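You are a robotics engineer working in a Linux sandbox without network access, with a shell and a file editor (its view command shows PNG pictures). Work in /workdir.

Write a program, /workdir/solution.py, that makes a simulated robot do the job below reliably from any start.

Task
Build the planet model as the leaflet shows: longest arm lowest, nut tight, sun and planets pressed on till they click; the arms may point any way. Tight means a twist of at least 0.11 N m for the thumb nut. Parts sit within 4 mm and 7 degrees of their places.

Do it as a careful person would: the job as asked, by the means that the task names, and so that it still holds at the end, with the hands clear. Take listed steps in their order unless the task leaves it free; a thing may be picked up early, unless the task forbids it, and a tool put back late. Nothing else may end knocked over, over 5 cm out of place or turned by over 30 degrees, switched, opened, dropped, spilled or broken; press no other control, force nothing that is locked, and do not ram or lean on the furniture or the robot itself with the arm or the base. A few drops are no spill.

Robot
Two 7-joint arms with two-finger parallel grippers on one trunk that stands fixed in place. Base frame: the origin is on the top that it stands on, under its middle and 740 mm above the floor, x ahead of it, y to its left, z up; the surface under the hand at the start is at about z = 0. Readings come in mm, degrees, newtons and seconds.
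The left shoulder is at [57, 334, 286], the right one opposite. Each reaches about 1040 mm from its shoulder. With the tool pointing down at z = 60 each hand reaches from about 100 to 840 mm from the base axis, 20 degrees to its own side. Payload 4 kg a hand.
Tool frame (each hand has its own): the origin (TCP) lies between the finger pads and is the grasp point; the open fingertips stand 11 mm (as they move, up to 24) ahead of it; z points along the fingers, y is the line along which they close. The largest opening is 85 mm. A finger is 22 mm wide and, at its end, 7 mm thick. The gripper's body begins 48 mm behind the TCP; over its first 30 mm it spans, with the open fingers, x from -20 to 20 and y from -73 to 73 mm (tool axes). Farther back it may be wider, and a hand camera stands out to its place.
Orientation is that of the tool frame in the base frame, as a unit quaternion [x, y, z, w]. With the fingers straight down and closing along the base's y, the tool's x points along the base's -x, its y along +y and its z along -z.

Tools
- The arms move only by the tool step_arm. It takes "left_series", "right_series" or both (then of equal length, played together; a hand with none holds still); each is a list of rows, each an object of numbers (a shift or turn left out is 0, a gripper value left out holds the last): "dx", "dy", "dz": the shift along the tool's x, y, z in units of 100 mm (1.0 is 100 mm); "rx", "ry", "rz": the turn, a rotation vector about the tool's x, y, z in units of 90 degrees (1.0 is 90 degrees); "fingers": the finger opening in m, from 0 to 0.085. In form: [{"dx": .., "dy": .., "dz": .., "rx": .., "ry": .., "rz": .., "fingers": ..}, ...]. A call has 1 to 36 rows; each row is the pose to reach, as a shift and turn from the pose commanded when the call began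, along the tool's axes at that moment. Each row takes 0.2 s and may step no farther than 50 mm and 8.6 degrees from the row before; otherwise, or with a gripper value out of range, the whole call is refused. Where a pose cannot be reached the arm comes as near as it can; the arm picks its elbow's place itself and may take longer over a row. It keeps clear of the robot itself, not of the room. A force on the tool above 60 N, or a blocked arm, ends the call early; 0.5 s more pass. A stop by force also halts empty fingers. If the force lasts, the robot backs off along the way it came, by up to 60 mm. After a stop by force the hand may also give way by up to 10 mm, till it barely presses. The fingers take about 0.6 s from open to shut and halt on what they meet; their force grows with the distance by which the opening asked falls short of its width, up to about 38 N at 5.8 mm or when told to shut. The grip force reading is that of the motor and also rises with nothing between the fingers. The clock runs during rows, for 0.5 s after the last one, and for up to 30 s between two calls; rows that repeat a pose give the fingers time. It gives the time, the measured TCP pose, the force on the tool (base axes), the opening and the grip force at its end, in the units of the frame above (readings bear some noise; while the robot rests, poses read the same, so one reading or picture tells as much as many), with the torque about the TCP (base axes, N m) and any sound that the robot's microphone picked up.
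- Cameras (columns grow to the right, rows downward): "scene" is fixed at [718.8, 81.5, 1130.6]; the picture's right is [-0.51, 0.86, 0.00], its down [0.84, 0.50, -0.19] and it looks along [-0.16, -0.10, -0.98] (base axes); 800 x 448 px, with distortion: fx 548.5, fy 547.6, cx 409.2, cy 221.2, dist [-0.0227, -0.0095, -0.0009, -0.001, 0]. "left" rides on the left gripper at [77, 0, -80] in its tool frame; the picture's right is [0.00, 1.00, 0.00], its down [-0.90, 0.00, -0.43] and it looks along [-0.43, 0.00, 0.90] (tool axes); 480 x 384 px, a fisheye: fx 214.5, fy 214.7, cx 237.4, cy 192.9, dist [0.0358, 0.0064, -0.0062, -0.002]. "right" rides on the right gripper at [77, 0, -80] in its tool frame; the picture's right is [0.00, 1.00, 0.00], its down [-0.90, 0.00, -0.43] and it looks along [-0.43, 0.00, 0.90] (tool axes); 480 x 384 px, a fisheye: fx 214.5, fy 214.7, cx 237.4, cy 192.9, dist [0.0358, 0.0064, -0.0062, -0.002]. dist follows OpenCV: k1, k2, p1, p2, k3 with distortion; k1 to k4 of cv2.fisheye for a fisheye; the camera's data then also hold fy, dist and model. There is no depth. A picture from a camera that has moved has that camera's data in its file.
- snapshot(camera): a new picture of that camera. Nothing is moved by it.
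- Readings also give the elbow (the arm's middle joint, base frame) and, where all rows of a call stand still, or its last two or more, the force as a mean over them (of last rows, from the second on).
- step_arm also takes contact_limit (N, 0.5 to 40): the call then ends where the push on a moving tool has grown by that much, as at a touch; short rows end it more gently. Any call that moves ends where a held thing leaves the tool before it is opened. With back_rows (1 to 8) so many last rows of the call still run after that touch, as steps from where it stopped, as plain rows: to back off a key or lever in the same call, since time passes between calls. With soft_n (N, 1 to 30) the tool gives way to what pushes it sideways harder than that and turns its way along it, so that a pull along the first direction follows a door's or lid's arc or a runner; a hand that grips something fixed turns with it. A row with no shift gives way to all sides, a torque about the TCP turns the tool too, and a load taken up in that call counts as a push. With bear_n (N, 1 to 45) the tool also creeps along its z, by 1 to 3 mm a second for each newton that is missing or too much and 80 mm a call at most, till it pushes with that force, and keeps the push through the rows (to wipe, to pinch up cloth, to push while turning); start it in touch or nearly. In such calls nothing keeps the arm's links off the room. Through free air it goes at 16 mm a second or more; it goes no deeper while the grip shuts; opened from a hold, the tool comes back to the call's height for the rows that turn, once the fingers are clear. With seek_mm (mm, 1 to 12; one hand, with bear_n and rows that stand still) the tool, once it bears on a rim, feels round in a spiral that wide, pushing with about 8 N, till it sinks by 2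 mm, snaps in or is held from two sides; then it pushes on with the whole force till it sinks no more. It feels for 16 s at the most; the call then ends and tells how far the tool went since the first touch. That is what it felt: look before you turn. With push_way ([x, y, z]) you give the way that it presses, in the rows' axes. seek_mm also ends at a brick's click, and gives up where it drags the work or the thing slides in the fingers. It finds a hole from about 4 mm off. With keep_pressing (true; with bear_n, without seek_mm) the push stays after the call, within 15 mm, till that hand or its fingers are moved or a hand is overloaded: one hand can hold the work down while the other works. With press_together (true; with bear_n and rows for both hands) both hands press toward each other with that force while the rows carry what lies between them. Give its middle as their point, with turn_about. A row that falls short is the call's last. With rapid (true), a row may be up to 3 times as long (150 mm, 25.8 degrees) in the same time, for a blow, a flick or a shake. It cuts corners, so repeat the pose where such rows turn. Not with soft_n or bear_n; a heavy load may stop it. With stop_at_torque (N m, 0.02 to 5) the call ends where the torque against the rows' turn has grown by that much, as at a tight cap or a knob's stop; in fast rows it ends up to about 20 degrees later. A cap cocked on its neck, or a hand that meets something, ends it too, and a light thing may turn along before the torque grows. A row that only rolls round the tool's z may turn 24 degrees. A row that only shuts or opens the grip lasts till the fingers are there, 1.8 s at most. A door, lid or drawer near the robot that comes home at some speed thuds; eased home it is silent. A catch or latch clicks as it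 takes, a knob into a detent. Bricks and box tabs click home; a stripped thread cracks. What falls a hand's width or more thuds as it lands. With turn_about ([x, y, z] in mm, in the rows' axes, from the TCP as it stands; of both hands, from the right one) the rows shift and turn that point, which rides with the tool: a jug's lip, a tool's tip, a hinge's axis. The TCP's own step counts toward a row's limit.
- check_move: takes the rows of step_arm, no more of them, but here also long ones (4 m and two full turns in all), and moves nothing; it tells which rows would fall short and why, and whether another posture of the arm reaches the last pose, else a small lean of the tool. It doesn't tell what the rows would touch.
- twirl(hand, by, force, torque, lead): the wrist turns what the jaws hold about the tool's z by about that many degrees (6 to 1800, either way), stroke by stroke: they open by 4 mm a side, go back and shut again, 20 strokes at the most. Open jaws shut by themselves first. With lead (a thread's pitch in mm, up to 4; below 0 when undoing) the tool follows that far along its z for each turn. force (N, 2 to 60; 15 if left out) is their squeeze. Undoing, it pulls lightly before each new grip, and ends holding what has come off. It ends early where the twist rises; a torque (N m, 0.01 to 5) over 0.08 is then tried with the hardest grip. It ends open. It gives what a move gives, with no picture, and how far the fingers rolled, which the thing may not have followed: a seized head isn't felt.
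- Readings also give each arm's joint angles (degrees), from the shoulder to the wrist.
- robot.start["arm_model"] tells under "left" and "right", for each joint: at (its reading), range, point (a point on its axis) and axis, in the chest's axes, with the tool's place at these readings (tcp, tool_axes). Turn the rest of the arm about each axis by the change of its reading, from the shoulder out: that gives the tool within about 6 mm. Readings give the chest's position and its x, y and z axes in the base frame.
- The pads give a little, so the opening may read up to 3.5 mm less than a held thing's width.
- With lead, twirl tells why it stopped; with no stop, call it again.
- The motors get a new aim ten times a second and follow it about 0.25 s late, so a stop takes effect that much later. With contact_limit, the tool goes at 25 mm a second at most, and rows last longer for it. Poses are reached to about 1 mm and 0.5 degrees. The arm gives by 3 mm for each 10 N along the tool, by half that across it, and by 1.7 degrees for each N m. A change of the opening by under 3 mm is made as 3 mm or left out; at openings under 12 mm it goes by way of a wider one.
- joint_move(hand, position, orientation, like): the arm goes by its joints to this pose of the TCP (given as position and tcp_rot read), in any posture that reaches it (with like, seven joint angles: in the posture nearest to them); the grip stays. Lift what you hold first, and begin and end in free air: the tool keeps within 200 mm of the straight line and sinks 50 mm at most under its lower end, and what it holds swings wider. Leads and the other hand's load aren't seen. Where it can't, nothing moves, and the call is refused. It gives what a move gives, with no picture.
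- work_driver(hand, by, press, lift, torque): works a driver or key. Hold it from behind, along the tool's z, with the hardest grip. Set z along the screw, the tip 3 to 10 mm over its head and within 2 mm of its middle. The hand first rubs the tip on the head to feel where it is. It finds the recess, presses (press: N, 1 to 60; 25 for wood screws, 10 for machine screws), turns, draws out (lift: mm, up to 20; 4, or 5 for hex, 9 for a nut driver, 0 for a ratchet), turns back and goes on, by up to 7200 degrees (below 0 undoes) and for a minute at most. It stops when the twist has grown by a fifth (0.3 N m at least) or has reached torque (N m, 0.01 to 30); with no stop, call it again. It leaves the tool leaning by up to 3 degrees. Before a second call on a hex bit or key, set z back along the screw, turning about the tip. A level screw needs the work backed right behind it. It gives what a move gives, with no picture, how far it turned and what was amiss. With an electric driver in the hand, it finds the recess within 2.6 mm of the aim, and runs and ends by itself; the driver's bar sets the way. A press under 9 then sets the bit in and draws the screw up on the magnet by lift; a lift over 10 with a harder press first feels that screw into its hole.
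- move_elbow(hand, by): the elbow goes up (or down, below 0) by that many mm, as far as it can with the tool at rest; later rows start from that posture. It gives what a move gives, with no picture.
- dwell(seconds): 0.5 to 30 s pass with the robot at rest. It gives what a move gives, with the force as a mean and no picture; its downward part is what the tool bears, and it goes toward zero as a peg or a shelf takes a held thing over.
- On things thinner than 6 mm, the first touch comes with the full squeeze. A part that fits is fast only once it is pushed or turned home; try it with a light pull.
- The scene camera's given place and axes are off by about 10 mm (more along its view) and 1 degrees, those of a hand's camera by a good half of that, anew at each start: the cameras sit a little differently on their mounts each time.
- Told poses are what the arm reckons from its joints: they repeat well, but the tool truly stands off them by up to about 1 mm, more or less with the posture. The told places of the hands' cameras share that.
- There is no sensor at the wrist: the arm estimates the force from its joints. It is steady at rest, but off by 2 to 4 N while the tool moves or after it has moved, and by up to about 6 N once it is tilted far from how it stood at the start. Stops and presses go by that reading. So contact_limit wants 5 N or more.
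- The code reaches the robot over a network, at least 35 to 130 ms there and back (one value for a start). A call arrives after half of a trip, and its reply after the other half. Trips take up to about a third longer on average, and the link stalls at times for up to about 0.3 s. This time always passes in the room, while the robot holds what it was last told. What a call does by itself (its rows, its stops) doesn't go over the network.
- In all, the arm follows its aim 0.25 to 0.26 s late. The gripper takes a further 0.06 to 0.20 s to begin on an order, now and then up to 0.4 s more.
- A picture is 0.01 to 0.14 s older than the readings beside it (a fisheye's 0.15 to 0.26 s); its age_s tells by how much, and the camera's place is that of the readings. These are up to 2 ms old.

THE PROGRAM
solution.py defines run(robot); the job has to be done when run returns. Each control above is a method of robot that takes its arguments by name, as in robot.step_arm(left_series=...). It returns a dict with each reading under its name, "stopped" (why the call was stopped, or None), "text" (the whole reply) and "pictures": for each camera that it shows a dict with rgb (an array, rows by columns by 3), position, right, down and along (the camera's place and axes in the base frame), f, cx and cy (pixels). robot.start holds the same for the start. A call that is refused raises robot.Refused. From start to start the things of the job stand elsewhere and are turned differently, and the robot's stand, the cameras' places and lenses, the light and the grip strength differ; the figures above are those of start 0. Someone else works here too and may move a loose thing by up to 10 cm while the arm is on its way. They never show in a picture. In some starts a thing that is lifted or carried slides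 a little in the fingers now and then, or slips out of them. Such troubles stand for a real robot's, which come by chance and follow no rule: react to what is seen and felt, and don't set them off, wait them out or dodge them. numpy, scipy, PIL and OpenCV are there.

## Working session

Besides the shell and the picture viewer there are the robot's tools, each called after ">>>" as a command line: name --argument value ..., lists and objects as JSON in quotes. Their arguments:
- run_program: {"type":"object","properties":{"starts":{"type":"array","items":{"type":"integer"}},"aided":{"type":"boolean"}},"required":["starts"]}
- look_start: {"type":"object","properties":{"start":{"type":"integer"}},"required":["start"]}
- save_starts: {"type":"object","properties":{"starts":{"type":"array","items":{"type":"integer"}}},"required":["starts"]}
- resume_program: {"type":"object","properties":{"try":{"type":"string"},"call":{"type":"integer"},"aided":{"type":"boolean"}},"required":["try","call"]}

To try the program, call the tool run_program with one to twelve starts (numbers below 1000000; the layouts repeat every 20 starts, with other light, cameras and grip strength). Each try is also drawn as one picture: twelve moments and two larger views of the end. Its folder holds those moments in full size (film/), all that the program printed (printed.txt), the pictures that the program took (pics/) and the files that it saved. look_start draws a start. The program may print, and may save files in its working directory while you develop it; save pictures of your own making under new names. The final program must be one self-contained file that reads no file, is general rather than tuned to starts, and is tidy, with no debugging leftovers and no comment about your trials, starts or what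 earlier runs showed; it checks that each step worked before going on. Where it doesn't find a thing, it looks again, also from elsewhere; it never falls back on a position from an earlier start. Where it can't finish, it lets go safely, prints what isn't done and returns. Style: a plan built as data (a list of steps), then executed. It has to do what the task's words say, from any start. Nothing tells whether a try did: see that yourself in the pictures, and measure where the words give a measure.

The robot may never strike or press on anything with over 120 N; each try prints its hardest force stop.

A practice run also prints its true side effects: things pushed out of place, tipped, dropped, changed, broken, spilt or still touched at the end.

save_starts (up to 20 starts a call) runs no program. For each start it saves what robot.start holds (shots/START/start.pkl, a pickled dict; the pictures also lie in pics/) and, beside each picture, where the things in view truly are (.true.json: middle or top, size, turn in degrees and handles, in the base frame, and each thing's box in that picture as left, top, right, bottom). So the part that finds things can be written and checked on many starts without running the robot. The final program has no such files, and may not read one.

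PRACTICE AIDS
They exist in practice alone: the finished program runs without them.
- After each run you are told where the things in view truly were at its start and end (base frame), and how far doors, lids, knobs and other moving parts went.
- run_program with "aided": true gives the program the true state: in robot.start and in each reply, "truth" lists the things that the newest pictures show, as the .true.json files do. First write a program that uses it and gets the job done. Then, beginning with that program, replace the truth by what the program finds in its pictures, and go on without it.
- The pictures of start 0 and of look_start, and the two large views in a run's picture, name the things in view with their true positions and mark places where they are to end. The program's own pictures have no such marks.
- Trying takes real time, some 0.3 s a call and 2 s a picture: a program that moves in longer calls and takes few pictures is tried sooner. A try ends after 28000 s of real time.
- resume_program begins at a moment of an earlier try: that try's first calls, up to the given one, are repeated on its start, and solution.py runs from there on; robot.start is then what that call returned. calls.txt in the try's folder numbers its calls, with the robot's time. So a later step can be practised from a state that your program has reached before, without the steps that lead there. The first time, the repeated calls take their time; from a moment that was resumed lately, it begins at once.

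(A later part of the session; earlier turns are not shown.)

>>> run_program --starts '[0,1,2,3,5,8,9,13,14,16,18,19]' --aided true

```text
start 0: the program ran to its end; ended at 1466 s after 1036 calls; force stops 0; side effects: none; picture: runs/032_start0/film.png
truly, at the start (base frame, mm): planet model base middle [480.0, -20.0, 74.0], turned 90.0 degrees; planet arm middle [379.0, -285.0, 52.0], turned 90.0 degrees; planet arm middle [437.0, -251.0, 47.0], turned -90.0 degrees; planet arm middle [458.0, -476.0, 43.0], turned -88.0 degrees; planet arm middle [553.0, -219.0, 38.0], turned -90.0 degrees; planet arm middle [611.0, -341.0, 34.0], turned 90.0 degrees; planet arm middle [367.0, 196.0, 29.0], turned 126.0 degrees; planet arm middle [355.0, 361.0, 25.0], turned -177.0 degrees; planet arm middle [660.0, -85.0, 18.0], turned 75.0 degrees; brass collar middle [521.0, 395.0, 10.0], turned -6.0 degrees; model neptune ball middle [408.0, 306.0, 18.0], turned 17.0 degrees; model uranus ball middle [580.0, 107.0, 18.0], turned -58.0 degrees; model saturn ball middle [466.0, 228.0, 20.0], turned 94.0 degrees; model jupiter ball middle [640.0, 140.0, 23.0], turned -119.0 degrees; model mars ball middle [309.0, -83.0, 7.0], turned 132.0 degrees; model earth ball middle [367.0, -100.0, 17.0], turned 157.0 degrees
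truly, at the end (base frame, mm): planet model base middle [480.0, -20.0, 74.0], turned 90.0 degrees; planet arm middle [414.0, 45.0, 72.0], turned 135.0 degrees; planet arm middle [461.0, -98.0, 76.0], turned -104.0 degrees; planet arm middle [483.0, 46.0, 81.0], turned 88.0 degrees; planet arm middle [492.0, -67.0, 85.0], turned -76.0 degrees; planet arm middle [447.0, -5.0, 90.0], turned 156.0 degrees; planet arm middle [475.0, 6.0, 94.0], turned 101.0 degrees; planet arm middle [474.0, -37.0, 99.0], turned -111.0 degrees; planet arm middle [489.0, -20.0, 103.0], turned -2.0 degrees; brass collar middle [480.0, -20.0, 106.0], turned -117.0 degrees; model neptune ball middle [408.0, 306.0, 18.0], turned 17.0 degrees; model uranus ball middle [580.0, 107.0, 18.0], turned -58.0 degrees; model saturn ball middle [466.0, 228.0, 20.0], turned 94.0 degrees; model jupiter ball middle [640.0, 140.0, 23.0], turned -119.0 degrees; model mars ball middle [309.0, -83.0, 7.0], turned 132.0 degrees; model earth ball middle [373.0, -64.0, 17.0], turned 159.0 degrees
623   the left hand did not get there: out of reach
804   nut is nowhere to be seen
964   nut is nowhere to be seen
1129   nut is nowhere to be seen
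1290   nut is nowhere to be seen
1456   nut is nowhere to be seen
1466 NOT done: put the nut on the post
1466 NOT done: tighten the nut
1466 NOT done: press Mercury on
1466 NOT done: press Venus on
1466 NOT done: press Earth on
1466 NOT done: press Mars on
1466 NOT done: press Jupiter on
1466 NOT done: press Saturn on
1466 NOT done: press Uranus on
1466 NOT done: press Neptune on
1466 NOT done: press the sun on
1466 end 1036 calls 225 views

start 1: the program ran to its end; ended at 4799 s after 3321 calls; force stops 0; side effects: none; picture: runs/032_start1/film.png
truly, at the start (base frame, mm): planet model base middle [447.0, -1.0, 74.0], turned -40.0 degrees; planet arm middle [208.0, -116.0, 52.0], turned 45.0 degrees; planet arm middle [273.0, -133.0, 47.0], turned -135.0 degrees; planet arm middle [270.0, -217.0, 43.0], turned 45.0 degrees; planet arm middle [378.0, -192.0, 38.0], turned -135.0 degrees; planet arm middle [171.0, -378.0, 26.0], turned -133.0 degrees; planet arm middle [510.0, 186.0, 29.0], turned 45.0 degrees; planet arm middle [462.0, 361.0, 17.0], turned 16.0 degrees; planet arm middle [510.0, -145.0, 20.0], turned 45.0 degrees; brass collar middle [703.0, 242.0, 14.0], turned 114.0 degrees; model neptune ball middle [510.0, 117.0, 18.0], turned -44.0 degrees; model uranus ball middle [635.0, -61.0, 18.0], turned 19.0 degrees; model saturn ball middle [616.0, 265.0, 20.0], turned 114.0 degrees; model jupiter ball middle [771.0, 170.0, 23.0], turned 20.0 degrees; model mars ball middle [367.0, 95.0, 15.0], turned 172.0 degrees; model earth ball middle [666.0, 335.0, 17.0], turned 54.0 degrees
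truly, at the end (base frame, mm): planet model base middle [447.0, -1.0, 74.0], turned -40.0 degrees; planet arm middle [532.0, 36.0, 72.0], turned 24.0 degrees; planet arm middle [372.0, -33.0, 76.0], turned -157.0 degrees; planet arm middle [381.0, -3.0, 81.0], turned -179.0 degrees; planet arm middle [420.0, -42.0, 85.0], turned -123.0 degrees; planet arm middle [478.0, 17.0, 90.0], turned 30.0 degrees; planet arm middle [421.0, -10.0, 94.0], turned -161.0 degrees; planet arm middle [446.0, 16.0, 99.0], turned 94.0 degrees; planet arm middle [451.0, -8.0, 103.0], turned -60.0 degrees; model neptune ball middle [634.0, 81.0, 120.0], turned -34.0 degrees; model uranus ball middle [280.0, -72.0, 120.0], turned -51.0 degrees; model saturn ball middle [297.0, -4.0, 122.0], turned 175.0 degrees; model jupiter ball middle [383.0, -99.0, 125.0], turned 49.0 degrees; model mars ball middle [526.0, 45.0, 117.0], turned 83.0 degrees; model earth ball middle [378.0, -25.0, 119.0], turned 73.0 degrees; model venus ball middle [443.0, 52.0, 118.0], turned -26.0 degrees
698   the fingers shut to 0 mm instead of holding nut
2502   sun could not be turned the right way up
2925   sun could not be turned the right way up
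3457   sun could not be turned the right way up
3886   sun could not be turned the right way up
4369   sun could not be turned the right way up
4788   sun could not be turned the right way up
4799 NOT done: press the sun on
4799 end 3321 calls 374 views

start 2: the program ran to its end; ended at 774 s after 584 calls; force stops 0; side effects: none; picture: runs/032_start2/film.png
truly, at the start (base frame, mm): planet model base middle [480.0, -20.0, 74.0], turned 90.0 degrees; planet arm middle [379.0, -285.0, 52.0], turned 90.0 degrees; planet arm middle [437.0, -251.0, 47.0], turned -90.0 degrees; planet arm middle [345.0, -485.0, 35.0], turned -164.0 degrees; planet arm middle [620.0, -188.0, 38.0], turned 5.0 degrees; planet arm middle [625.0, -443.0, 30.0], turned 55.0 degrees; planet arm middle [379.0, 142.0, 29.0], turned 90.0 degrees; planet arm middle [340.0, 371.0, 25.0], turned -172.0 degrees; planet arm middle [638.0, 19.0, 20.0], turned 0.0 degrees; brass collar middle [662.0, 181.0, 10.0], turned -83.0 degrees; model neptune ball middle [422.0, 231.0, 18.0], turned -93.0 degrees; model uranus ball middle [471.0, 406.0, 9.0], turned 43.0 degrees; model saturn ball middle [362.0, 280.0, 20.0], turned -114.0 degrees; model jupiter ball middle [600.0, 372.0, 23.0], turned 177.0 degrees; model mars ball middle [413.0, 293.0, 15.0], turned -24.0 degrees; model earth ball middle [352.0, -40.0, 17.0], turned -93.0 degrees
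truly, at the end (base frame, mm): planet model base middle [480.0, -20.0, 74.0], turned 90.0 degrees; planet arm middle [495.0, 71.0, 72.0], turned 80.0 degrees; planet arm middle [441.0, -91.0, 76.0], turned -120.0 degrees; planet arm middle [513.0, 37.0, 81.0], turned 60.0 degrees; planet arm middle [505.0, -62.0, 85.0], turned -59.0 degrees; planet arm middle [466.0, -54.0, 90.0], turned -112.0 degrees; planet arm middle [475.0, 6.0, 94.0], turned 100.0 degrees; planet arm middle [495.0, -12.0, 99.0], turned 31.0 degrees; planet arm middle [472.0, -23.0, 103.0], turned -166.0 degrees; brass collar middle [480.0, -244.0, 14.0], turned -168.0 degrees; model neptune ball middle [422.0, 231.0, 18.0], turned -93.0 degrees; model uranus ball middle [471.0, 406.0, 9.0], turned 43.0 degrees; model saturn ball middle [362.0, 280.0, 20.0], turned -114.0 degrees; model jupiter ball middle [600.0, 372.0, 23.0], turned 177.0 degrees; model mars ball middle [413.0, 293.0, 15.0], turned -24.0 degrees; model earth ball middle [352.0, -40.0, 17.0], turned -93.0 degrees
669   collar caught on the post, 11 mm above its place
684   collar caught on the post, 8 mm above its place
702   collar caught on the post, 8 mm above its place
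719   collar caught on the post, 9 mm above its place
734   collar caught on the post, 10 mm above its place
752   collar caught on the post, 10 mm above its place
774 NOT done: put the collar on the post
774 NOT done: put the nut on the post
774 NOT done: tighten the nut
774 NOT done: press Mercury on
774 NOT done: press Venus on
774 NOT done: press Earth on
774 NOT done: press Mars on
774 NOT done: press Jupiter on
774 NOT done: press Saturn on
774 NOT done: press Uranus on
774 NOT done: press Neptune on
774 NOT done: press the sun on
774 end 584 calls 96 views

start 3: the program ran to its end; ended at 4539 s after 3361 calls; force stops 0; side effects: none; picture: runs/032_start3/film.png
truly, at the start (base frame, mm): planet model base middle [469.0, -29.0, 74.0], turned -173.0 degrees; planet arm middle [379.0, -285.0, 52.0], turned 90.0 degrees; planet arm middle [437.0, -251.0, 47.0], turned -90.0 degrees; planet arm middle [480.0, -503.0, 38.0], turned -70.0 degrees; planet arm middle [553.0, -219.0, 38.0], turned -90.0 degrees; planet arm middle [596.0, -392.0, 34.0], turned -70.0 degrees; planet arm middle [379.0, 142.0, 29.0], turned 90.0 degrees; planet arm middle [251.0, 264.0, 17.0], turned -127.0 degrees; planet arm middle [634.0, -203.0, 20.0], turned -153.0 degrees; brass collar middle [481.0, 96.0, 14.0], turned -86.0 degrees; model neptune ball middle [366.0, 367.0, 18.0], turned -73.0 degrees; model uranus ball middle [631.0, 2.0, 18.0], turned 93.0 degrees; model saturn ball middle [444.0, 180.0, 20.0], turned -138.0 degrees; model jupiter ball middle [616.0, -80.0, 23.0], turned -115.0 degrees; model mars ball middle [355.0, 268.0, 15.0], turned -55.0 degrees; model earth ball middle [414.0, 361.0, 17.0], turned -69.0 degrees
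truly, at the end (base frame, mm): planet model base middle [469.0, -29.0, 74.0], turned -173.0 degrees; planet arm middle [486.0, -120.0, 72.0], turned -80.0 degrees; planet arm middle [450.0, -107.0, 76.0], turned -104.0 degrees; planet arm middle [429.0, -80.0, 81.0], turned -128.0 degrees; planet arm middle [478.0, -76.0, 85.0], turned -79.0 degrees; planet arm middle [434.0, -18.0, 90.0], turned 162.0 degrees; planet arm middle [496.0, -24.0, 94.0], turned 11.0 degrees; planet arm middle [462.0, -45.0, 99.0], turned -112.0 degrees; planet arm middle [467.0, -20.0, 103.0], turned 103.0 degrees; brass collar middle [469.0, -29.0, 106.0], turned 119.0 degrees; model neptune ball middle [505.0, -230.0, 120.0], turned -43.0 degrees; model uranus ball middle [426.0, -204.0, 120.0], turned 63.0 degrees; model saturn ball middle [377.0, -147.0, 122.0], turned -148.0 degrees; model jupiter ball middle [491.0, -142.0, 125.0], turned 4.0 degrees; model mars ball middle [381.0, -1.0, 117.0], turned 153.0 degrees; model earth ball middle [541.0, -15.0, 119.0], turned 0.0 degrees
2234   sun could not be turned the right way up
2690   sun could not be turned the right way up
3121   sun could not be turned the right way up
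3595   sun could not be turned the right way up
4067   sun could not be turned the right way up
4529   sun could not be turned the right way up
4539 NOT done: press the sun on
4539 end 3361 calls 360 views

start 5: the program ran to its end; ended at 1201 s after 884 calls; force stops 0; side effects: none; picture: runs/032_start5/film.png
truly, at the start (base frame, mm): planet model base middle [467.0, 71.0, 74.0], turned 45.0 degrees; planet arm middle [208.0, -45.0, 52.0], turned 45.0 degrees; planet arm middle [273.0, -62.0, 47.0], turned -135.0 degrees; planet arm middle [270.0, -147.0, 43.0], turned 45.0 degrees; planet arm middle [378.0, -121.0, 38.0], turned -135.0 degrees; planet arm middle [188.0, -292.0, 26.0], turned 156.0 degrees; planet arm middle [483.0, 269.0, 29.0], turned -139.0 degrees; planet arm middle [648.0, 392.0, 25.0], turned -128.0 degrees; planet arm middle [500.0, -132.0, 20.0], turned -29.0 degrees; brass collar middle [764.0, 236.0, 14.0], turned -109.0 degrees; model neptune ball middle [548.0, 349.0, 18.0], turned 177.0 degrees; model uranus ball middle [628.0, 47.0, 18.0], turned 1.0 degrees; model saturn ball middle [392.0, 210.0, 13.0], turned -159.0 degrees; model jupiter ball middle [585.0, -14.0, 23.0], turned 116.0 degrees; model mars ball middle [708.0, 347.0, 15.0], turned -143.0 degrees; model earth ball middle [612.0, 232.0, 17.0], turned -2.0 degrees
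truly, at the end (base frame, mm): planet model base middle [467.0, 71.0, 74.0], turned 45.0 degrees; planet arm middle [513.0, -10.0, 72.0], turned -60.0 degrees; planet arm middle [273.0, -62.0, 47.0], turned -135.0 degrees; planet arm middle [270.0, -147.0, 43.0], turned 45.0 degrees; planet arm middle [378.0, -121.0, 38.0], turned -135.0 degrees; planet arm middle [188.0, -292.0, 26.0], turned 156.0 degrees; planet arm middle [483.0, 269.0, 29.0], turned -139.0 degrees; planet arm middle [648.0, 392.0, 25.0], turned -128.0 degrees; planet arm middle [500.0, -132.0, 20.0], turned -29.0 degrees; brass collar middle [764.0, 236.0, 14.0], turned -109.0 degrees; model neptune ball middle [548.0, 349.0, 18.0], turned 177.0 degrees; model uranus ball middle [628.0, 47.0, 18.0], turned 1.0 degrees; model saturn ball middle [392.0, 210.0, 13.0], turned -159.0 degrees; model jupiter ball middle [586.0, -14.0, 23.0], turned 116.0 degrees; model mars ball middle [708.0, 347.0, 15.0], turned -143.0 degrees; model earth ball middle [612.0, 232.0, 17.0], turned -2.0 degrees
292   the left hand did not get there: out of reach
487   Neptune arm is nowhere to be seen
662   Neptune arm is nowhere to be seen
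834   Neptune arm is nowhere to be seen
1007   Neptune arm is nowhere to be seen
1181   Neptune arm is nowhere to be seen
1201 NOT done: put the Neptune arm on the post
1201 NOT done: put the Uranus arm on the post
1201 NOT done: put the Saturn arm on the post
1201 NOT done: put the Jupiter arm on the post
1201 NOT done: put the Mars arm on the post
1201 NOT done: put the Earth arm on the post
1201 NOT done: put the Venus arm on the post
1201 NOT done: put the Mercury arm on the post
1201 NOT done: put the collar on the post
1201 NOT done: put the nut on the post
1201 NOT done: tighten the nut
1201 NOT done: press Mercury on
1201 NOT done: press Venus on
1201 NOT done: press Earth on
1201 NOT done: press Mars on
1201 NOT done: press Jupiter on
1201 NOT done: press Saturn on
1201 NOT done: press Uranus on
1201 NOT done: press Neptune on
1201 NOT done: press the sun on
1201 end 884 calls 171 views

start 8: the program ran to its end; ended at 1972 s after 1255 calls; force stops 0; side effects: none; picture: runs/032_start8/film.png
truly, at the start (base frame, mm): planet model base middle [480.0, -20.0, 74.0], turned 90.0 degrees; planet arm middle [379.0, -285.0, 52.0], turned 90.0 degrees; planet arm middle [437.0, -251.0, 47.0], turned -90.0 degrees; planet arm middle [427.0, -475.0, 35.0], turned -165.0 degrees; planet arm middle [566.0, -205.0, 38.0], turned -10.0 degrees; planet arm middle [580.0, -289.0, 34.0], turned 177.0 degrees; planet arm middle [379.0, 142.0, 29.0], turned 90.0 degrees; planet arm middle [314.0, 278.0, 21.0], turned -139.0 degrees; planet arm middle [613.0, -49.0, 20.0], turned 92.0 degrees; brass collar middle [543.0, 200.0, 14.0], turned 37.0 degrees; model neptune ball middle [421.0, 250.0, 18.0], turned 165.0 degrees; model uranus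 ball middle [532.0, 315.0, 18.0], turned 156.0 degrees; model saturn ball middle [418.0, 336.0, 20.0], turned 124.0 degrees; model jupiter ball middle [474.0, 365.0, 23.0], turned 89.0 degrees; model mars ball middle [433.0, 135.0, 15.0], turned -87.0 degrees; model earth ball middle [331.0, -49.0, 9.0], turned 25.0 degrees
truly, at the end (base frame, mm): planet model base middle [480.0, -20.0, 74.0], turned 90.0 degrees; planet arm middle [414.0, -86.0, 72.0], turned -135.0 degrees; planet arm middle [450.0, -95.0, 76.0], turned -112.0 degrees; planet arm middle [417.0, -2.0, 81.0], turned 164.0 degrees; planet arm middle [493.0, -67.0, 85.0], turned -75.0 degrees; planet arm middle [460.0, -50.0, 90.0], turned -124.0 degrees; planet arm middle [464.0, 1.0, 94.0], turned 128.0 degrees; planet arm middle [494.0, -31.0, 99.0], turned -39.0 degrees; planet arm middle [484.0, -12.0, 103.0], turned 62.0 degrees; brass collar middle [480.0, -20.0, 106.0], turned -28.0 degrees; model neptune ball middle [421.0, 250.0, 18.0], turned 165.0 degrees; model uranus ball middle [532.0, 315.0, 18.0], turned 156.0 degrees; model saturn ball middle [418.0, 336.0, 20.0], turned 124.0 degrees; model jupiter ball middle [474.0, 365.0, 23.0], turned 89.0 degrees; model mars ball middle [405.0, -110.0, 15.0], turned 26.0 degrees; model earth ball middle [436.0, 38.0, 119.0], turned -163.0 degrees
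202   the left hand did not get there: stopped in row 2 (left hand): the held thing left the tool; the commanded pose is now the measured one
203   Neptune arm slipped out of the fingers
401   the right hand did not get there: stopped in row 4 (right hand): the held thing left the tool; the commanded pose is now the measured one
404   Mars arm slipped out of the fingers
494   the left hand did not get there: stopped in row 2 (left hand): the held thing left the tool; the commanded pose is now the measured one
495   Earth arm slipped out of the fingers
647   the right hand did not get there: stopped in row 1 (right hand): the held thing left the tool; the commanded pose is now the measured one
650   Mercury arm slipped out of the fingers
1404   the right hand did not get there: stopped in row 1 (right hand): the held thing left the tool; the commanded pose is now the measured one
1408   Earth slipped out of the fingers
1748   the pin for Mars is not where it was
1851   Mars is not to be seen at its place
1873   there is no room to take Mars
1899   there is no room to take Mars
1927   there is no room to take Mars
1954   there is no room to take Mars
1972 NOT done: press Mars on
1972 NOT done: press Jupiter on
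1972 NOT done: press Saturn on
1972 NOT done: press Uranus on
1972 NOT done: press Neptune on
1972 NOT done: press the sun on
1972 end 1255 calls 201 views

start 9: the program ran to its end; ended at 5710 s after 3821 calls; force stops 0; side effects: none; picture: runs/032_start9/film.png
truly, at the start (base frame, mm): planet model base middle [467.0, 0.0, 74.0], turned 45.0 degrees; planet arm middle [208.0, -116.0, 52.0], turned 45.0 degrees; planet arm middle [273.0, -133.0, 47.0], turned -135.0 degrees; planet arm middle [270.0, -217.0, 43.0], turned 45.0 degrees; planet arm middle [378.0, -192.0, 38.0], turned -135.0 degrees; planet arm middle [279.0, -308.0, 34.0], turned -141.0 degrees; planet arm middle [436.0, 166.0, 29.0], turned 46.0 degrees; planet arm middle [622.0, 277.0, 25.0], turned -50.0 degrees; planet arm middle [632.0, -80.0, 19.0], turned -135.0 degrees; brass collar middle [819.0, 189.0, 14.0], turned 53.0 degrees; model neptune ball middle [666.0, 335.0, 18.0], turned 159.0 degrees; model uranus ball middle [773.0, 296.0, 9.0], turned -59.0 degrees; model saturn ball middle [517.0, 220.0, 20.0], turned 16.0 degrees; model jupiter ball middle [537.0, -130.0, 23.0], turned -147.0 degrees; model mars ball middle [528.0, 99.0, 15.0], turned 51.0 degrees; model earth ball middle [475.0, 359.0, 9.0], turned -178.0 degrees
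truly, at the end (base frame, mm): planet model base middle [467.0, 0.0, 74.0], turned 45.0 degrees; planet arm middle [374.0, 6.0, 72.0], turned 176.0 degrees; planet arm middle [397.0, -41.0, 76.0], turned -150.0 degrees; planet arm middle [407.0, 26.0, 81.0], turned 156.0 degrees; planet arm middle [444.0, -43.0, 85.0], turned -119.0 degrees; planet arm middle [431.0, -8.0, 90.0], turned -167.0 degrees; planet arm middle [454.0, 23.0, 94.0], turned 120.0 degrees; planet arm middle [484.0, -3.0, 99.0], turned -8.0 degrees; planet arm middle [464.0, -8.0, 103.0], turned -109.0 degrees; model neptune ball middle [263.0, 14.0, 120.0], turned 100.0 degrees; model uranus ball middle [311.0, -91.0, 120.0], turned -75.0 degrees; model saturn ball middle [330.0, 60.0, 122.0], turned -41.0 degrees; model jupiter ball middle [411.0, -102.0, 125.0], turned 3.0 degrees; model mars ball middle [377.0, -20.0, 117.0], turned 28.0 degrees; model earth ball middle [431.0, 63.0, 119.0], turned -138.0 degrees; model venus ball middle [521.0, -8.0, 118.0], turned -132.0 degrees
518   the left hand did not get there: out of reach
542   the left hand did not get there: stopped in row 9 (left hand): the held thing left the tool; the commanded pose is now the measured one
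544   Venus arm slipped out of the fingers
1470   Mercury could not be turned the right way up
3549   sun could not be turned the right way up
4066   sun could not be turned the right way up
4548   sun could not be turned the right way up
5018   sun could not be turned the right way up
5483   sun could not be turned the right way up
5701   the left hand did not get there: stopped in row 7 (left hand): the held thing left the tool; the commanded pose is now the measured one
5702   sun slipped out of the fingers
5710 NOT done: press the sun on
5710 end 3821 calls 417 views

start 13: the program ran to its end; ended at 1837 s after 1210 calls; force stops 0; side effects: none; picture: runs/032_start13/film.png
truly, at the start (base frame, mm): planet model base middle [480.0, -20.0, 74.0], turned 90.0 degrees; planet arm middle [379.0, -285.0, 52.0], turned 90.0 degrees; planet arm middle [437.0, -251.0, 47.0], turned -90.0 degrees; planet arm middle [495.0, -312.0, 43.0], turned 90.0 degrees; planet arm middle [553.0, -219.0, 38.0], turned -90.0 degrees; planet arm middle [479.0, -487.0, 26.0], turned -146.0 degrees; planet arm middle [329.0, 71.0, 27.0], turned 91.0 degrees; planet arm middle [434.0, 289.0, 25.0], turned -71.0 degrees; planet arm middle [641.0, -193.0, 20.0], turned 59.0 degrees; brass collar middle [641.0, 23.0, 14.0], turned 165.0 degrees; model neptune ball middle [349.0, 349.0, 18.0], turned 161.0 degrees; model uranus ball middle [510.0, 205.0, 18.0], turned -159.0 degrees; model saturn ball middle [390.0, 182.0, 20.0], turned -75.0 degrees; model jupiter ball middle [539.0, 369.0, 23.0], turned -50.0 degrees; model mars ball middle [426.0, 109.0, 15.0], turned -99.0 degrees; model earth ball middle [299.0, 220.0, 9.0], turned -159.0 degrees
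truly, at the end (base frame, mm): planet model base middle [480.0, -20.0, 74.0], turned 90.0 degrees; planet arm middle [533.0, 57.0, 72.0], turned 56.0 degrees; planet arm middle [451.0, -95.0, 76.0], turned -112.0 degrees; planet arm middle [420.0, -46.0, 81.0], turned -157.0 degrees; planet arm middle [488.0, -68.0, 85.0], turned -81.0 degrees; planet arm middle [457.0, -48.0, 90.0], turned -129.0 degrees; planet arm middle [456.0, -9.0, 94.0], turned 156.0 degrees; planet arm middle [497.0, -25.0, 99.0], turned -17.0 degrees; planet arm middle [481.0, -11.0, 103.0], turned 83.0 degrees; brass collar middle [480.0, -20.0, 106.0], turned 115.0 degrees; model neptune ball middle [349.0, 349.0, 18.0], turned 161.0 degrees; model uranus ball middle [445.0, 246.0, 18.0], turned -47.0 degrees; model saturn ball middle [343.0, -80.0, 122.0], turned 24.0 degrees; model jupiter ball middle [499.0, -134.0, 125.0], turned 179.0 degrees; model mars ball middle [423.0, -91.0, 117.0], turned -21.0 degrees; model earth ball middle [414.0, 11.0, 119.0], turned -170.0 degrees
687   nut is nowhere to be seen
1622   Uranus did not find its pin
1719   the left hand has no free way to [ 453. -247.  158.]
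1743   the left hand has no free way to [ 453. -247.  158.]
1767   the left hand has no free way to [ 453. -247.  158.]
1792   the left hand has no free way to [ 453. -247.  158.]
1816   the left hand has no free way to [ 453. -247.  158.]
1837 NOT done: press Uranus on
1837 NOT done: press Neptune on
1837 NOT done: press the sun on
1837 end 1210 calls 216 views

start 14: the program ran to its end; ended at 5598 s after 3841 calls; force stops 0; side effects: none; picture: runs/032_start14/film.png
truly, at the start (base frame, mm): planet model base middle [467.0, 0.0, 74.0], turned 45.0 degrees; planet arm middle [208.0, -116.0, 52.0], turned 45.0 degrees; planet arm middle [273.0, -133.0, 47.0], turned -135.0 degrees; planet arm middle [270.0, -217.0, 43.0], turned 45.0 degrees; planet arm middle [378.0, -192.0, 38.0], turned -135.0 degrees; planet arm middle [235.0, -369.0, 34.0], turned -140.0 degrees; planet arm middle [494.0, 208.0, 29.0], turned 30.0 degrees; planet arm middle [606.0, 282.0, 25.0], turned 45.0 degrees; planet arm middle [423.0, -283.0, 21.0], turned 139.0 degrees; brass collar middle [654.0, -32.0, 14.0], turned 57.0 degrees; model neptune ball middle [520.0, 365.0, 10.0], turned -159.0 degrees; model uranus ball middle [610.0, 52.0, 18.0], turned -123.0 degrees; model saturn ball middle [606.0, 169.0, 20.0], turned 45.0 degrees; model jupiter ball middle [566.0, 90.0, 23.0], turned -31.0 degrees; model mars ball middle [684.0, 291.0, 15.0], turned 14.0 degrees; model earth ball middle [391.0, 154.0, 9.0], turned -144.0 degrees
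truly, at the end (base frame, mm): planet model base middle [465.0, 0.0, 74.0], turned 46.0 degrees; planet arm middle [501.0, -86.0, 72.0], turned -67.0 degrees; planet arm middle [391.0, -33.0, 76.0], turned -155.0 degrees; planet arm middle [404.0, 24.0, 81.0], turned 160.0 degrees; planet arm middle [437.0, -39.0, 85.0], turned -125.0 degrees; planet arm middle [479.0, -33.0, 90.0], turned -67.0 degrees; planet arm middle [462.0, 27.0, 94.0], turned 96.0 degrees; planet arm middle [448.0, -2.0, 99.0], turned -171.0 degrees; planet arm middle [473.0, 0.0, 103.0], turned 0.0 degrees; model neptune ball middle [544.0, -189.0, 120.0], turned -112.0 degrees; model uranus ball middle [300.0, -75.0, 120.0], turned 137.0 degrees; model saturn ball middle [325.0, 53.0, 122.0], turned -88.0 degrees; model jupiter ball middle [398.0, -94.0, 125.0], turned -22.0 degrees; model mars ball middle [501.0, -84.0, 117.0], turned 180.0 degrees; model earth ball middle [458.0, 73.0, 119.0], turned 14.0 degrees; model venus ball middle [412.0, -8.0, 118.0], turned -162.0 degrees
612   the right hand did not get there: stopped in row 4 (right hand): the held thing left the tool; the commanded pose is now the measured one
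616   Mercury arm slipped out of the fingers
2415   the left hand did not get there: stopped in row 1 (left hand): the held thing left the tool; the commanded pose is now the measured one
2417   Saturn slipped out of the fingers
2480   Saturn slipped out of the fingers
2769   the pin for Saturn is not where it was
2859   Saturn did not find its pin
3712   the right hand did not get there: stopped in row 2 (right hand): the held thing left the tool; the commanded pose is now the measured one
3715   sun slipped out of the fingers
3785   the right hand did not get there: stopped in row 4 (right hand): the held thing left the tool; the commanded pose is now the measured one
3789   sun slipped out of the fingers
4271   sun could not be turned the right way up
4705   sun could not be turned the right way up
5189   sun could not be turned the right way up
5586   sun could not be turned the right way up
5598 NOT done: press the sun on
5598 end 3841 calls 457 views

start 16: the program ran to its end; ended at 1582 s after 1094 calls; force stops 0; side effects: none; picture: runs/032_start16/film.png
truly, at the start (base frame, mm): planet model base middle [467.0, 0.0, 74.0], turned 45.0 degrees; planet arm middle [208.0, -116.0, 52.0], turned 45.0 degrees; planet arm middle [273.0, -133.0, 47.0], turned -135.0 degrees; planet arm middle [270.0, -217.0, 43.0], turned 45.0 degrees; planet arm middle [378.0, -192.0, 38.0], turned -135.0 degrees; planet arm middle [209.0, -372.0, 26.0], turned 127.0 degrees; planet arm middle [500.0, 193.0, 29.0], turned -155.0 degrees; planet arm middle [621.0, 360.0, 25.0], turned 129.0 degrees; planet arm middle [495.0, -191.0, 20.0], turned -78.0 degrees; brass collar middle [535.0, -98.0, 14.0], turned 47.0 degrees; model neptune ball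 middle [701.0, 293.0, 18.0], turned -22.0 degrees; model uranus ball middle [650.0, -42.0, 18.0], turned -54.0 degrees; model saturn ball middle [624.0, 177.0, 20.0], turned 173.0 degrees; model jupiter ball middle [825.0, 264.0, 14.0], turned -125.0 degrees; model mars ball middle [674.0, 240.0, 15.0], turned -86.0 degrees; model earth ball middle [468.0, 367.0, 9.0], turned -122.0 degrees
truly, at the end (base frame, mm): planet model base middle [467.0, 0.0, 74.0], turned 45.0 degrees; planet arm middle [551.0, 37.0, 72.0], turned 24.0 degrees; planet arm middle [390.0, -27.0, 76.0], turned -160.0 degrees; planet arm middle [507.0, 51.0, 81.0], turned 52.0 degrees; planet arm middle [378.0, -192.0, 38.0], turned -135.0 degrees; planet arm middle [209.0, -372.0, 26.0], turned 127.0 degrees; planet arm middle [500.0, 193.0, 29.0], turned -155.0 degrees; planet arm middle [621.0, 360.0, 25.0], turned 129.0 degrees; planet arm middle [495.0, -191.0, 20.0], turned -78.0 degrees; brass collar middle [535.0, -98.0, 14.0], turned 47.0 degrees; model neptune ball middle [701.0, 293.0, 18.0], turned -22.0 degrees; model uranus ball middle [650.0, -42.0, 18.0], turned -54.0 degrees; model saturn ball middle [624.0, 177.0, 20.0], turned 173.0 degrees; model jupiter ball middle [825.0, 264.0, 14.0], turned -125.0 degrees; model mars ball middle [674.0, 240.0, 15.0], turned -86.0 degrees; model earth ball middle [468.0, 367.0, 9.0], turned -122.0 degrees
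402   the left hand did not get there: out of reach
629   Saturn arm is nowhere to be seen
864   Saturn arm is nowhere to be seen
1100   Saturn arm is nowhere to be seen
1334   Saturn arm is nowhere to be seen
1566   Saturn arm is nowhere to be seen
1582 NOT done: put the Saturn arm on the post
1582 NOT done: put the Jupiter arm on the post
1582 NOT done: put the Mars arm on the post
1582 NOT done: put the Earth arm on the post
1582 NOT done: put the Venus arm on the post
1582 NOT done: put the Mercury arm on the post
1582 NOT done: put the collar on the post
1582 NOT done: put the nut on the post
1582 NOT done: tighten the nut
1582 NOT done: press Mercury on
1582 NOT done: press Venus on
1582 NOT done: press Earth on
1582 NOT done: press Mars on
1582 NOT done: press Jupiter on
1582 NOT done: press Saturn on
1582 NOT done: press Uranus on
1582 NOT done: press Neptune on
1582 NOT done: press the sun on
1582 end 1094 calls 191 views

start 18: the program ran to its end; ended at 1246 s after 892 calls; force stops 0; side effects: none; picture: runs/032_start18/film.png
truly, at the start (base frame, mm): planet model base middle [480.0, -20.0, 74.0], turned 90.0 degrees; planet arm middle [317.0, -374.0, 46.0], turned -89.0 degrees; planet arm middle [437.0, -251.0, 47.0], turned -90.0 degrees; planet arm middle [530.0, -524.0, 35.0], turned -106.0 degrees; planet arm middle [553.0, -219.0, 38.0], turned -90.0 degrees; planet arm middle [611.0, -342.0, 34.0], turned 90.0 degrees; planet arm middle [410.0, 157.0, 29.0], turned 38.0 degrees; planet arm middle [389.0, 284.0, 25.0], turned -176.0 degrees; planet arm middle [662.0, -141.0, 18.0], turned 22.0 degrees; brass collar middle [665.0, 199.0, 10.0], turned -86.0 degrees; model neptune ball middle [368.0, 342.0, 18.0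], turned -28.0 degrees; model uranus ball middle [574.0, 333.0, 18.0], turned -35.0 degrees; model saturn ball middle [208.0, 287.0, 12.0], turned 138.0 degrees; model jupiter ball middle [605.0, -64.0, 23.0], turned -53.0 degrees; model mars ball middle [295.0, 208.0, 7.0], turned -176.0 degrees; model earth ball middle [420.0, 373.0, 17.0], turned -50.0 degrees
truly, at the end (base frame, mm): planet model base middle [480.0, -20.0, 74.0], turned 90.0 degrees; planet arm middle [522.0, 63.0, 72.0], turned 64.0 degrees; planet arm middle [431.0, -84.0, 76.0], turned -127.0 degrees; planet arm middle [422.0, 11.0, 81.0], turned 152.0 degrees; planet arm middle [434.0, -33.0, 85.0], turned -165.0 degrees; planet arm middle [471.0, -55.0, 90.0], turned -104.0 degrees; planet arm middle [474.0, 6.0, 94.0], turned 104.0 degrees; planet arm middle [497.0, -13.0, 99.0], turned 23.0 degrees; planet arm middle [487.0, -24.0, 103.0], turned -34.0 degrees; brass collar middle [665.0, 199.0, 10.0], turned -86.0 degrees; model neptune ball middle [368.0, 342.0, 18.0], turned -28.0 degrees; model uranus ball middle [574.0, 333.0, 18.0], turned -35.0 degrees; model saturn ball middle [208.0, 287.0, 12.0], turned 138.0 degrees; model jupiter ball middle [605.0, -64.0, 23.0], turned -53.0 degrees; model mars ball middle [295.0, 208.0, 7.0], turned -176.0 degrees; model earth ball middle [420.0, 373.0, 17.0], turned -50.0 degrees
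460   Venus arm has been moved
548   the right hand did not get there: stopped in row 1 (right hand): the held thing left the tool; the commanded pose is now the measured one
551   Mercury arm slipped out of the fingers
636   Mercury arm is not to be seen at its place
783   Mercury arm is nowhere to be seen
935   Mercury arm is nowhere to be seen
1085   Mercury arm is nowhere to be seen
1235   Mercury arm is nowhere to be seen
1246 NOT done: put the Mercury arm on the post
1246 NOT done: put the collar on the post
1246 NOT done: put the nut on the post
1246 NOT done: tighten the nut
1246 NOT done: press Mercury on
1246 NOT done: press Venus on
1246 NOT done: press Earth on
1246 NOT done: press Mars on
1246 NOT done: press Jupiter on
1246 NOT done: press Saturn on
1246 NOT done: press Uranus on
1246 NOT done: press Neptune on
1246 NOT done: press the sun on
1246 end 892 calls 200 views

start 19: the program ran to its end; ended at 1154 s after 808 calls; force stops 0; side effects: none; picture: runs/032_start19/film.png
truly, at the start (base frame, mm): planet model base middle [430.0, -70.0, 74.0], turned 90.0 degrees; planet arm middle [329.0, -335.0, 52.0], turned 90.0 degrees; planet arm middle [387.0, -301.0, 47.0], turned -90.0 degrees; planet arm middle [455.0, -542.0, 38.0], turned -64.0 degrees; planet arm middle [503.0, -269.0, 38.0], turned -90.0 degrees; planet arm middle [561.0, -391.0, 34.0], turned 90.0 degrees; planet arm middle [329.0, 92.0, 29.0], turned 90.0 degrees; planet arm middle [323.0, 246.0, 25.0], turned -173.0 degrees; planet arm middle [580.0, 16.0, 20.0], turned 83.0 degrees; brass collar middle [605.0, 140.0, 11.0], turned -157.0 degrees; model neptune ball middle [245.0, 216.0, 10.0], turned -122.0 degrees; model uranus ball middle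 [460.0, 359.0, 10.0], turned 124.0 degrees; model saturn ball middle [409.0, 148.0, 20.0], turned 90.0 degrees; model jupiter ball middle [546.0, -49.0, 23.0], turned 95.0 degrees; model mars ball middle [358.0, 168.0, 15.0], turned 176.0 degrees; model earth ball middle [403.0, 42.0, 17.0], turned 50.0 degrees
truly, at the end (base frame, mm): planet model base middle [430.0, -70.0, 74.0], turned 90.0 degrees; planet arm middle [478.0, 10.0, 72.0], turned 59.0 degrees; planet arm middle [387.0, -301.0, 47.0], turned -90.0 degrees; planet arm middle [455.0, -542.0, 38.0], turned -64.0 degrees; planet arm middle [503.0, -269.0, 38.0], turned -90.0 degrees; planet arm middle [561.0, -392.0, 34.0], turned 90.0 degrees; planet arm middle [329.0, 92.0, 29.0], turned 90.0 degrees; planet arm middle [323.0, 246.0, 25.0], turned -173.0 degrees; planet arm middle [580.0, 16.0, 20.0], turned 83.0 degrees; brass collar middle [606.0, 140.0, 11.0], turned -157.0 degrees; model neptune ball middle [245.0, 216.0, 10.0], turned -122.0 degrees; model uranus ball middle [460.0, 359.0, 10.0], turned 124.0 degrees; model saturn ball middle [409.0, 148.0, 20.0], turned 90.0 degrees; model jupiter ball middle [546.0, -49.0, 23.0], turned 95.0 degrees; model mars ball middle [358.0, 168.0, 15.0], turned 176.0 degrees; model earth ball middle [403.0, 42.0, 17.0], turned 50.0 degrees
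231   the left hand did not get there: out of reach
429   Neptune arm is nowhere to be seen
604   Neptune arm is nowhere to be seen
786   Neptune arm is nowhere to be seen
968   Neptune arm is nowhere to be seen
1146   Neptune arm is nowhere to be seen
1154 NOT done: put the Neptune arm on the post
1154 NOT done: put the Uranus arm on the post
1154 NOT done: put the Saturn arm on the post
1154 NOT done: put the Jupiter arm on the post
1154 NOT done: put the Mars arm on the post
1154 NOT done: put the Earth arm on the post
1154 NOT done: put the Venus arm on the post
1154 NOT done: put the Mercury arm on the post
1154 NOT done: put the collar on the post
1154 NOT done: put the nut on the post
1154 NOT done: tighten the nut
1154 NOT done: press Mercury on
1154 NOT done: press Venus on
1154 NOT done: press Earth on
1154 NOT done: press Mars on
1154 NOT done: press Jupiter on
1154 NOT done: press Saturn on
1154 NOT done: press Uranus on
1154 NOT done: press Neptune on
1154 NOT done: press the sun on
1154 end 808 calls 171 views
```

```bash
cd /workdir/dev; cat lg.sh pr.sh; ./lg.sh 032_start5 270 295 f | cut -c1-260 | tail -14; echo; ./lg.sh 032_start19 215 232 f | cut -c1-260 | tail -8
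```

```text
#!/bin/bash
# lg.sh run from to [full]
f=$(ls -d /workdir/runs/$1*/ | head -1)log.txt
awk -v a=${2:-0} -v b=${3:-99999} '$1+0>=a && $1+0<=b' $f | sed -e 's/\[\[.*\]\]//' -e "s/{'[lr][a-z_]*': /{/" -e 's/  */ /g' | if [ -z "$4" ]; then grep -v " #\| view "; else cat; fi | cut -c1-${W:-220}
./lg.sh $1 ${2:-0} ${3:-99999} f | grep "'contact': 6\|bear_n\| truth \|aim_ball.*->\|inspect_socket.*->\|PRINT" | sed "s/the force on the tool.*//; s/\[ *-\?[0-9]* -\?[0-9]* -\?[0-9]* .*dr.*//; s/, 'push_wa': 3//; s/step_ //; s/\.0//g; s/the [a-z]* tool went since the first touch//; s/stopped in row.*//" | awk '/ truth /{sub(/^[0-9]* truth/,""); printf "%s", $0; next} {printf "\n%s", $0}' | sed "s/'del base', //; s/'[A-Za-z ]*', \[/[/g; s/,//g" | cut -c1-${W:-200}
275 #191 l step_ {1} p=[490.6 27.9 166.2] F=[ 0.5 0.7 -2.8] gap=12.0 [] [ 50 39 25 81 -16 66 -142] dr66 wall263
276 #192 l step_ {2} p=[491.1 28.8 166.4] F=[ 0.1 -0.9 -1.3] gap=12.0 [] [ 50 39 25 81 -16 66 -142] dr66 wall263
277 #193 l step_ {2} p=[490.8 28.3 166.1] F=[ 0.9 0.6 -1.7] gap=12.0 [] [ 50 39 26 81 -16 66 -142] dr67 wall262
278 #194 l step_ {2} p=[489.9 28.4 166.2] F=[ 0.1 -0.1 -1.2] gap=12.0 [] [ 50 39 26 81 -16 66 -142] dr67 wall263
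285 keys {'stopped in row 30 (left hand)': 'the force on the tool changed by as much as was asked; the c'}
285 #195 l step_ {30, 'contact': 7} p=[490.4 28.5 53.9] F=[-0.3 0.6 -0.2] gap=12.0 ['stopped in row 30 (left hand): the force on the tool changed by as much as was asked; the commanded '] [ 49 48 23 87 -20 51 -139] dr71 
286 #196 l step_ {2, 'contact': 9} p=[490.5 28.4 53.8] F=[-2.6 1.8 7.2] gap=12.0 [] [ 49 48 23 87 -20 52 -139] dr72 wall226
287 #197 l step_ {2, 'contact': 9} p=[490.5 28.4 53.8] F=[-4.6 3.3 14.5] gap=12.0 [] [ 49 48 23 87 -20 52 -139] dr72 wall226
288 #198 l step_ {2, 'contact': 9} p=[490.9 28.7 51.9] F=[-7.3 4.7 21.5] gap=12.0 [] [ 49 48 23 87 -20 51 -139] dr72 wall227
288 = thread_on Neptune arm <[466.8 70.2 32.6] tilt0@0 x@-60> -> None (0.5s)
290 #199 l step_ {4} p=[490.9 28.7 51.9] F=[-0.3 -0.1 -1. ] gap=16.1 [] [ 49 48 23 87 -20 51 -139] dr72 wall227
291 #200 l step_ {1} p=[490.9 28.7 51.9] F=[-0.5 0.2 -0.8] gap=22.1 [] [ 49 48 23 87 -20 51 -139] dr72 wall227
292 #201 l step_ {2} p=[490.1 28.7 85.6] F=[-0.2 -0.6 -0.8] gap=22.1 [] [ 49 45 24 86 -19 55 -139] dr71 wall233
292 PRINT the left hand did not get there: out of reach

224 #155 l step_ {30, 'contact': 7} p=[455.6 -28.3 55.3] F=[-0.6 0.6 0.7] gap=12.0 ['stopped in row 30 (left hand): the force on the tool changed by as much as was asked; the commanded '] [ 27 48 -22 86 15 48 68] dr70 wa
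225 #156 l step_ {2, 'contact': 9} p=[455.8 -28.3 55.1] F=[-2.2 2.6 7.6] gap=12.0 [] [ 26 48 -22 86 15 48 69] dr70 wall251
226 #157 l step_ {2, 'contact': 9} p=[455.8 -28.3 54. ] F=[-3.2 4. 12.4] gap=12.0 [] [ 26 49 -22 86 15 48 69] dr70 wall252
226 = thread_on Neptune arm <[431. -69.7 32.6] tilt0@0 x@60> -> None (0.3s)
228 #158 l step_ {4} p=[455.6 -28.2 53.8] F=[-0.2 0.4 -0.1] gap=15.5 [] [ 26 49 -22 86 15 48 69] dr70 wall252
229 #159 l step_ {1} p=[455.6 -28.2 53.8] F=[-0.4 0.5 -0.2] gap=22.5 [] [ 26 49 -22 86 15 48 69] dr70 wall252
231 #160 l step_ {1} p=[456. -27.8 90.4] F=[-0.8 1.4 1. ] gap=22.5 [] [ 26 45 -23 85 14 52 69] dr69 wall236
231 PRINT the left hand did not get there: out of reach
```

```bash
cd /workdir/dev; ./lg.sh 032_start3 1760 2000 | cut -c1-230 | head -60
```

```text
1763 = fit_in_hand Neptune v174 -> 0.80 <[ 0.7 -0. 15.9] tilt170@-1 x@75> (0.0s)
1775 = find_socket Neptune [v175] -> [-0.12 0.97 -0.21] (0.0s)
1775 = inspect_socket Neptune -> None <[ 0.7 -0. 15.9] tilt170@-1 x@75> (0.4s)
1775 = best_goal Neptune -> <[ 505.1 -229. 120. ] tilt0@0 x@30> (0.0s)
1775 > aim_ball Neptune
1795 = fit_in_hand Neptune v178 -> 0.81 <[ 0.7 -0. 16. ] tilt170@-1 x@75> (0.0s)
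1795 = measure_post [v176 v177 v178] -> 2.76 [469.19 -29.9 0. ] (0.0s)
1795 = measure_pin Neptune [v176 v177 v178] -> [ 505.01 -231.56 116.13] [0.84 [-0.19 0.25 0.13]] (0.1s)
1795 = aim_ball Neptune <[ 505.1 -229. 120. ] tilt0@0 x@30> -> [ 505.01 -231.56 116.13] (0.4s)
1802 truth ('del base', [469.0, -29.0, 74.0], 0, -173.0) ('Neptune', [505.0, -232.0, 117.0], 0, -43.0) ('tune arm', [485.0, -121.0, 70.0], 2, -80.0)
1803 truth ('del base', [469.0, -29.0, 74.0], 0, -173.0) ('Neptune', [506.0, -233.0, 114.0], 0, -43.0) ('tune arm', [486.0, -121.0, 69.0], 2, -80.0)
1804 truth ('del base', [469.0, -29.0, 74.0], 0, -173.0) ('Neptune', [507.0, -233.0, 112.0], 0, -43.0) ('tune arm', [486.0, -121.0, 69.0], 2, -79.0)
1811 > confirm Neptune
1812 = confirm Neptune right -> None [1.00 1.00]true[ 505. -230. 120.] tilt0 yaw-43.0 (0.0s)
1812 PRINT done: press Neptune on
1812 STEP 19 press the sun on after call 1258
1812 > pick sun
1812 > locate sun
1812 = choose_grasp sun -> [9.85 left <[570.7 160.9 43.6] tilt180@0 x@64> 48.00] (0.0s)
1826 search sun scores 0.92 q 1.00 <[570.3 160.9 31.3] tilt0@72 x@0>
1826 = find_socket sun [v180 v181] -> None (0.0s)
1826 = locate sun -> [v180 v181] <[570.3 160.9 31.7] tilt0@0 x@0> (0.4s)
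1826 = choose_grasp sun -> [3.94 left <[570.3 160.9 43.6] tilt180@0 x@60> 48.00] (0.2s)
1834 = pick sun -> None <[ 0.1 -0. 12.5] tilt180@0 x@60>47.5 (0.7s)
1834 > inspect_socket sun
1846 = fit_in_hand sun v183 -> 0.77 <[-0.2 0. 12.3] tilt180@171 x@60> (0.0s)
1860 = find_socket sun [v184] -> None (0.0s)
1860 = inspect_socket sun -> None <[-0.2 0. 12.3] tilt90@0 x@-90> (0.3s)
1860 > set_down sun
1860 = choose_grasp sun -> [25.32 left <[413.6 216. 42.1] tilt148@-109 x@-109> 48.00] (0.1s)
1892 truth ('del base', [469.0, -29.0, 74.0], 0, -173.0)
1896 = set_down sun -> None <[411.8 210.4 33.5] tilt40@71 x@-109> (0.8s)
1896 > pick sun
1896 > locate sun
1896 = choose_grasp sun -> [21.73 left <[413.8 216.4 43.6] tilt148@-109 x@71> 48.00] (0.0s)
1904 search sun scores 0.91 q 0.98 <[414.7 210.8 31.1] tilt0@-118 x@0>
1904 = find_socket sun [v185 v186] -> None (0.0s)
1904 = locate sun -> [v185 v186] <[414.7 210.8 31.7] tilt40@71 x@-4> (0.4s)
1904 = choose_grasp sun -> [20.40 left <[416.7 216.8 41.8] tilt148@-109 x@71> 48.00] (0.1s)
1913 = pick sun -> None <[ 0.6 0. 13.3] tilt172@0 x@72>47.2 (0.5s)
1913 > inspect_socket sun
1926 = fit_in_hand sun v188 -> 0.95 <[ 0.2 0. 12.9] tilt172@0 x@72> (0.0s)
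1941 = find_socket sun [v189] -> None (0.0s)
1941 = inspect_socket sun -> None <[ 0.2 0. 12.9] tilt90@0 x@-90> (0.3s)
1941 > set_down sun
1941 = choose_grasp sun -> [25.76 left <[443.4 167.2 40.4] tilt135@68 x@68> 48.00] (0.2s)
1957 truth ('del base', [469.0, -29.0, 74.0], 0, -173.0)
1960 = set_down sun -> None <[446.7 175.4 32.6] tilt40@-112 x@68> (0.4s)
1960 > pick sun
1960 > locate sun
1960 = choose_grasp sun -> [22.75 left <[444.4 169.5 42.8] tilt148@68 x@-112> 48.00] (0.0s)
1967 search sun scores 0.78 q 0.95 <[448. 161.2 31.8] tilt0@-40 x@0>
1967 = find_socket sun [v190 v191] -> [-0.02 -0.93 0.36] (0.0s)
1967 = locate sun -> [v190 v191] <[448. 161.2 31.8] tilt111@89 x@-2> (0.4s)
1967 = choose_grasp sun -> [83.91 left <[448.1 169.7 40.2] tilt135@-91 x@-91> 48.00] (0.1s)
1978 = pick sun -> None <[-0.3 0. 12.6] tilt114@-180 x@-90>46.5 (0.6s)
1978 > inspect_socket sun
1981 = fit_in_hand sun v193 -> 0.85 <[-0.2 0. 13. ] tilt114@-180 x@-90> (0.0s)
1994 = find_socket sun [v194] -> None (0.0s)
1994 = inspect_socket sun -> None <[-0.2 0. 13. ] tilt90@-180 x@-90> (0.3s)
```

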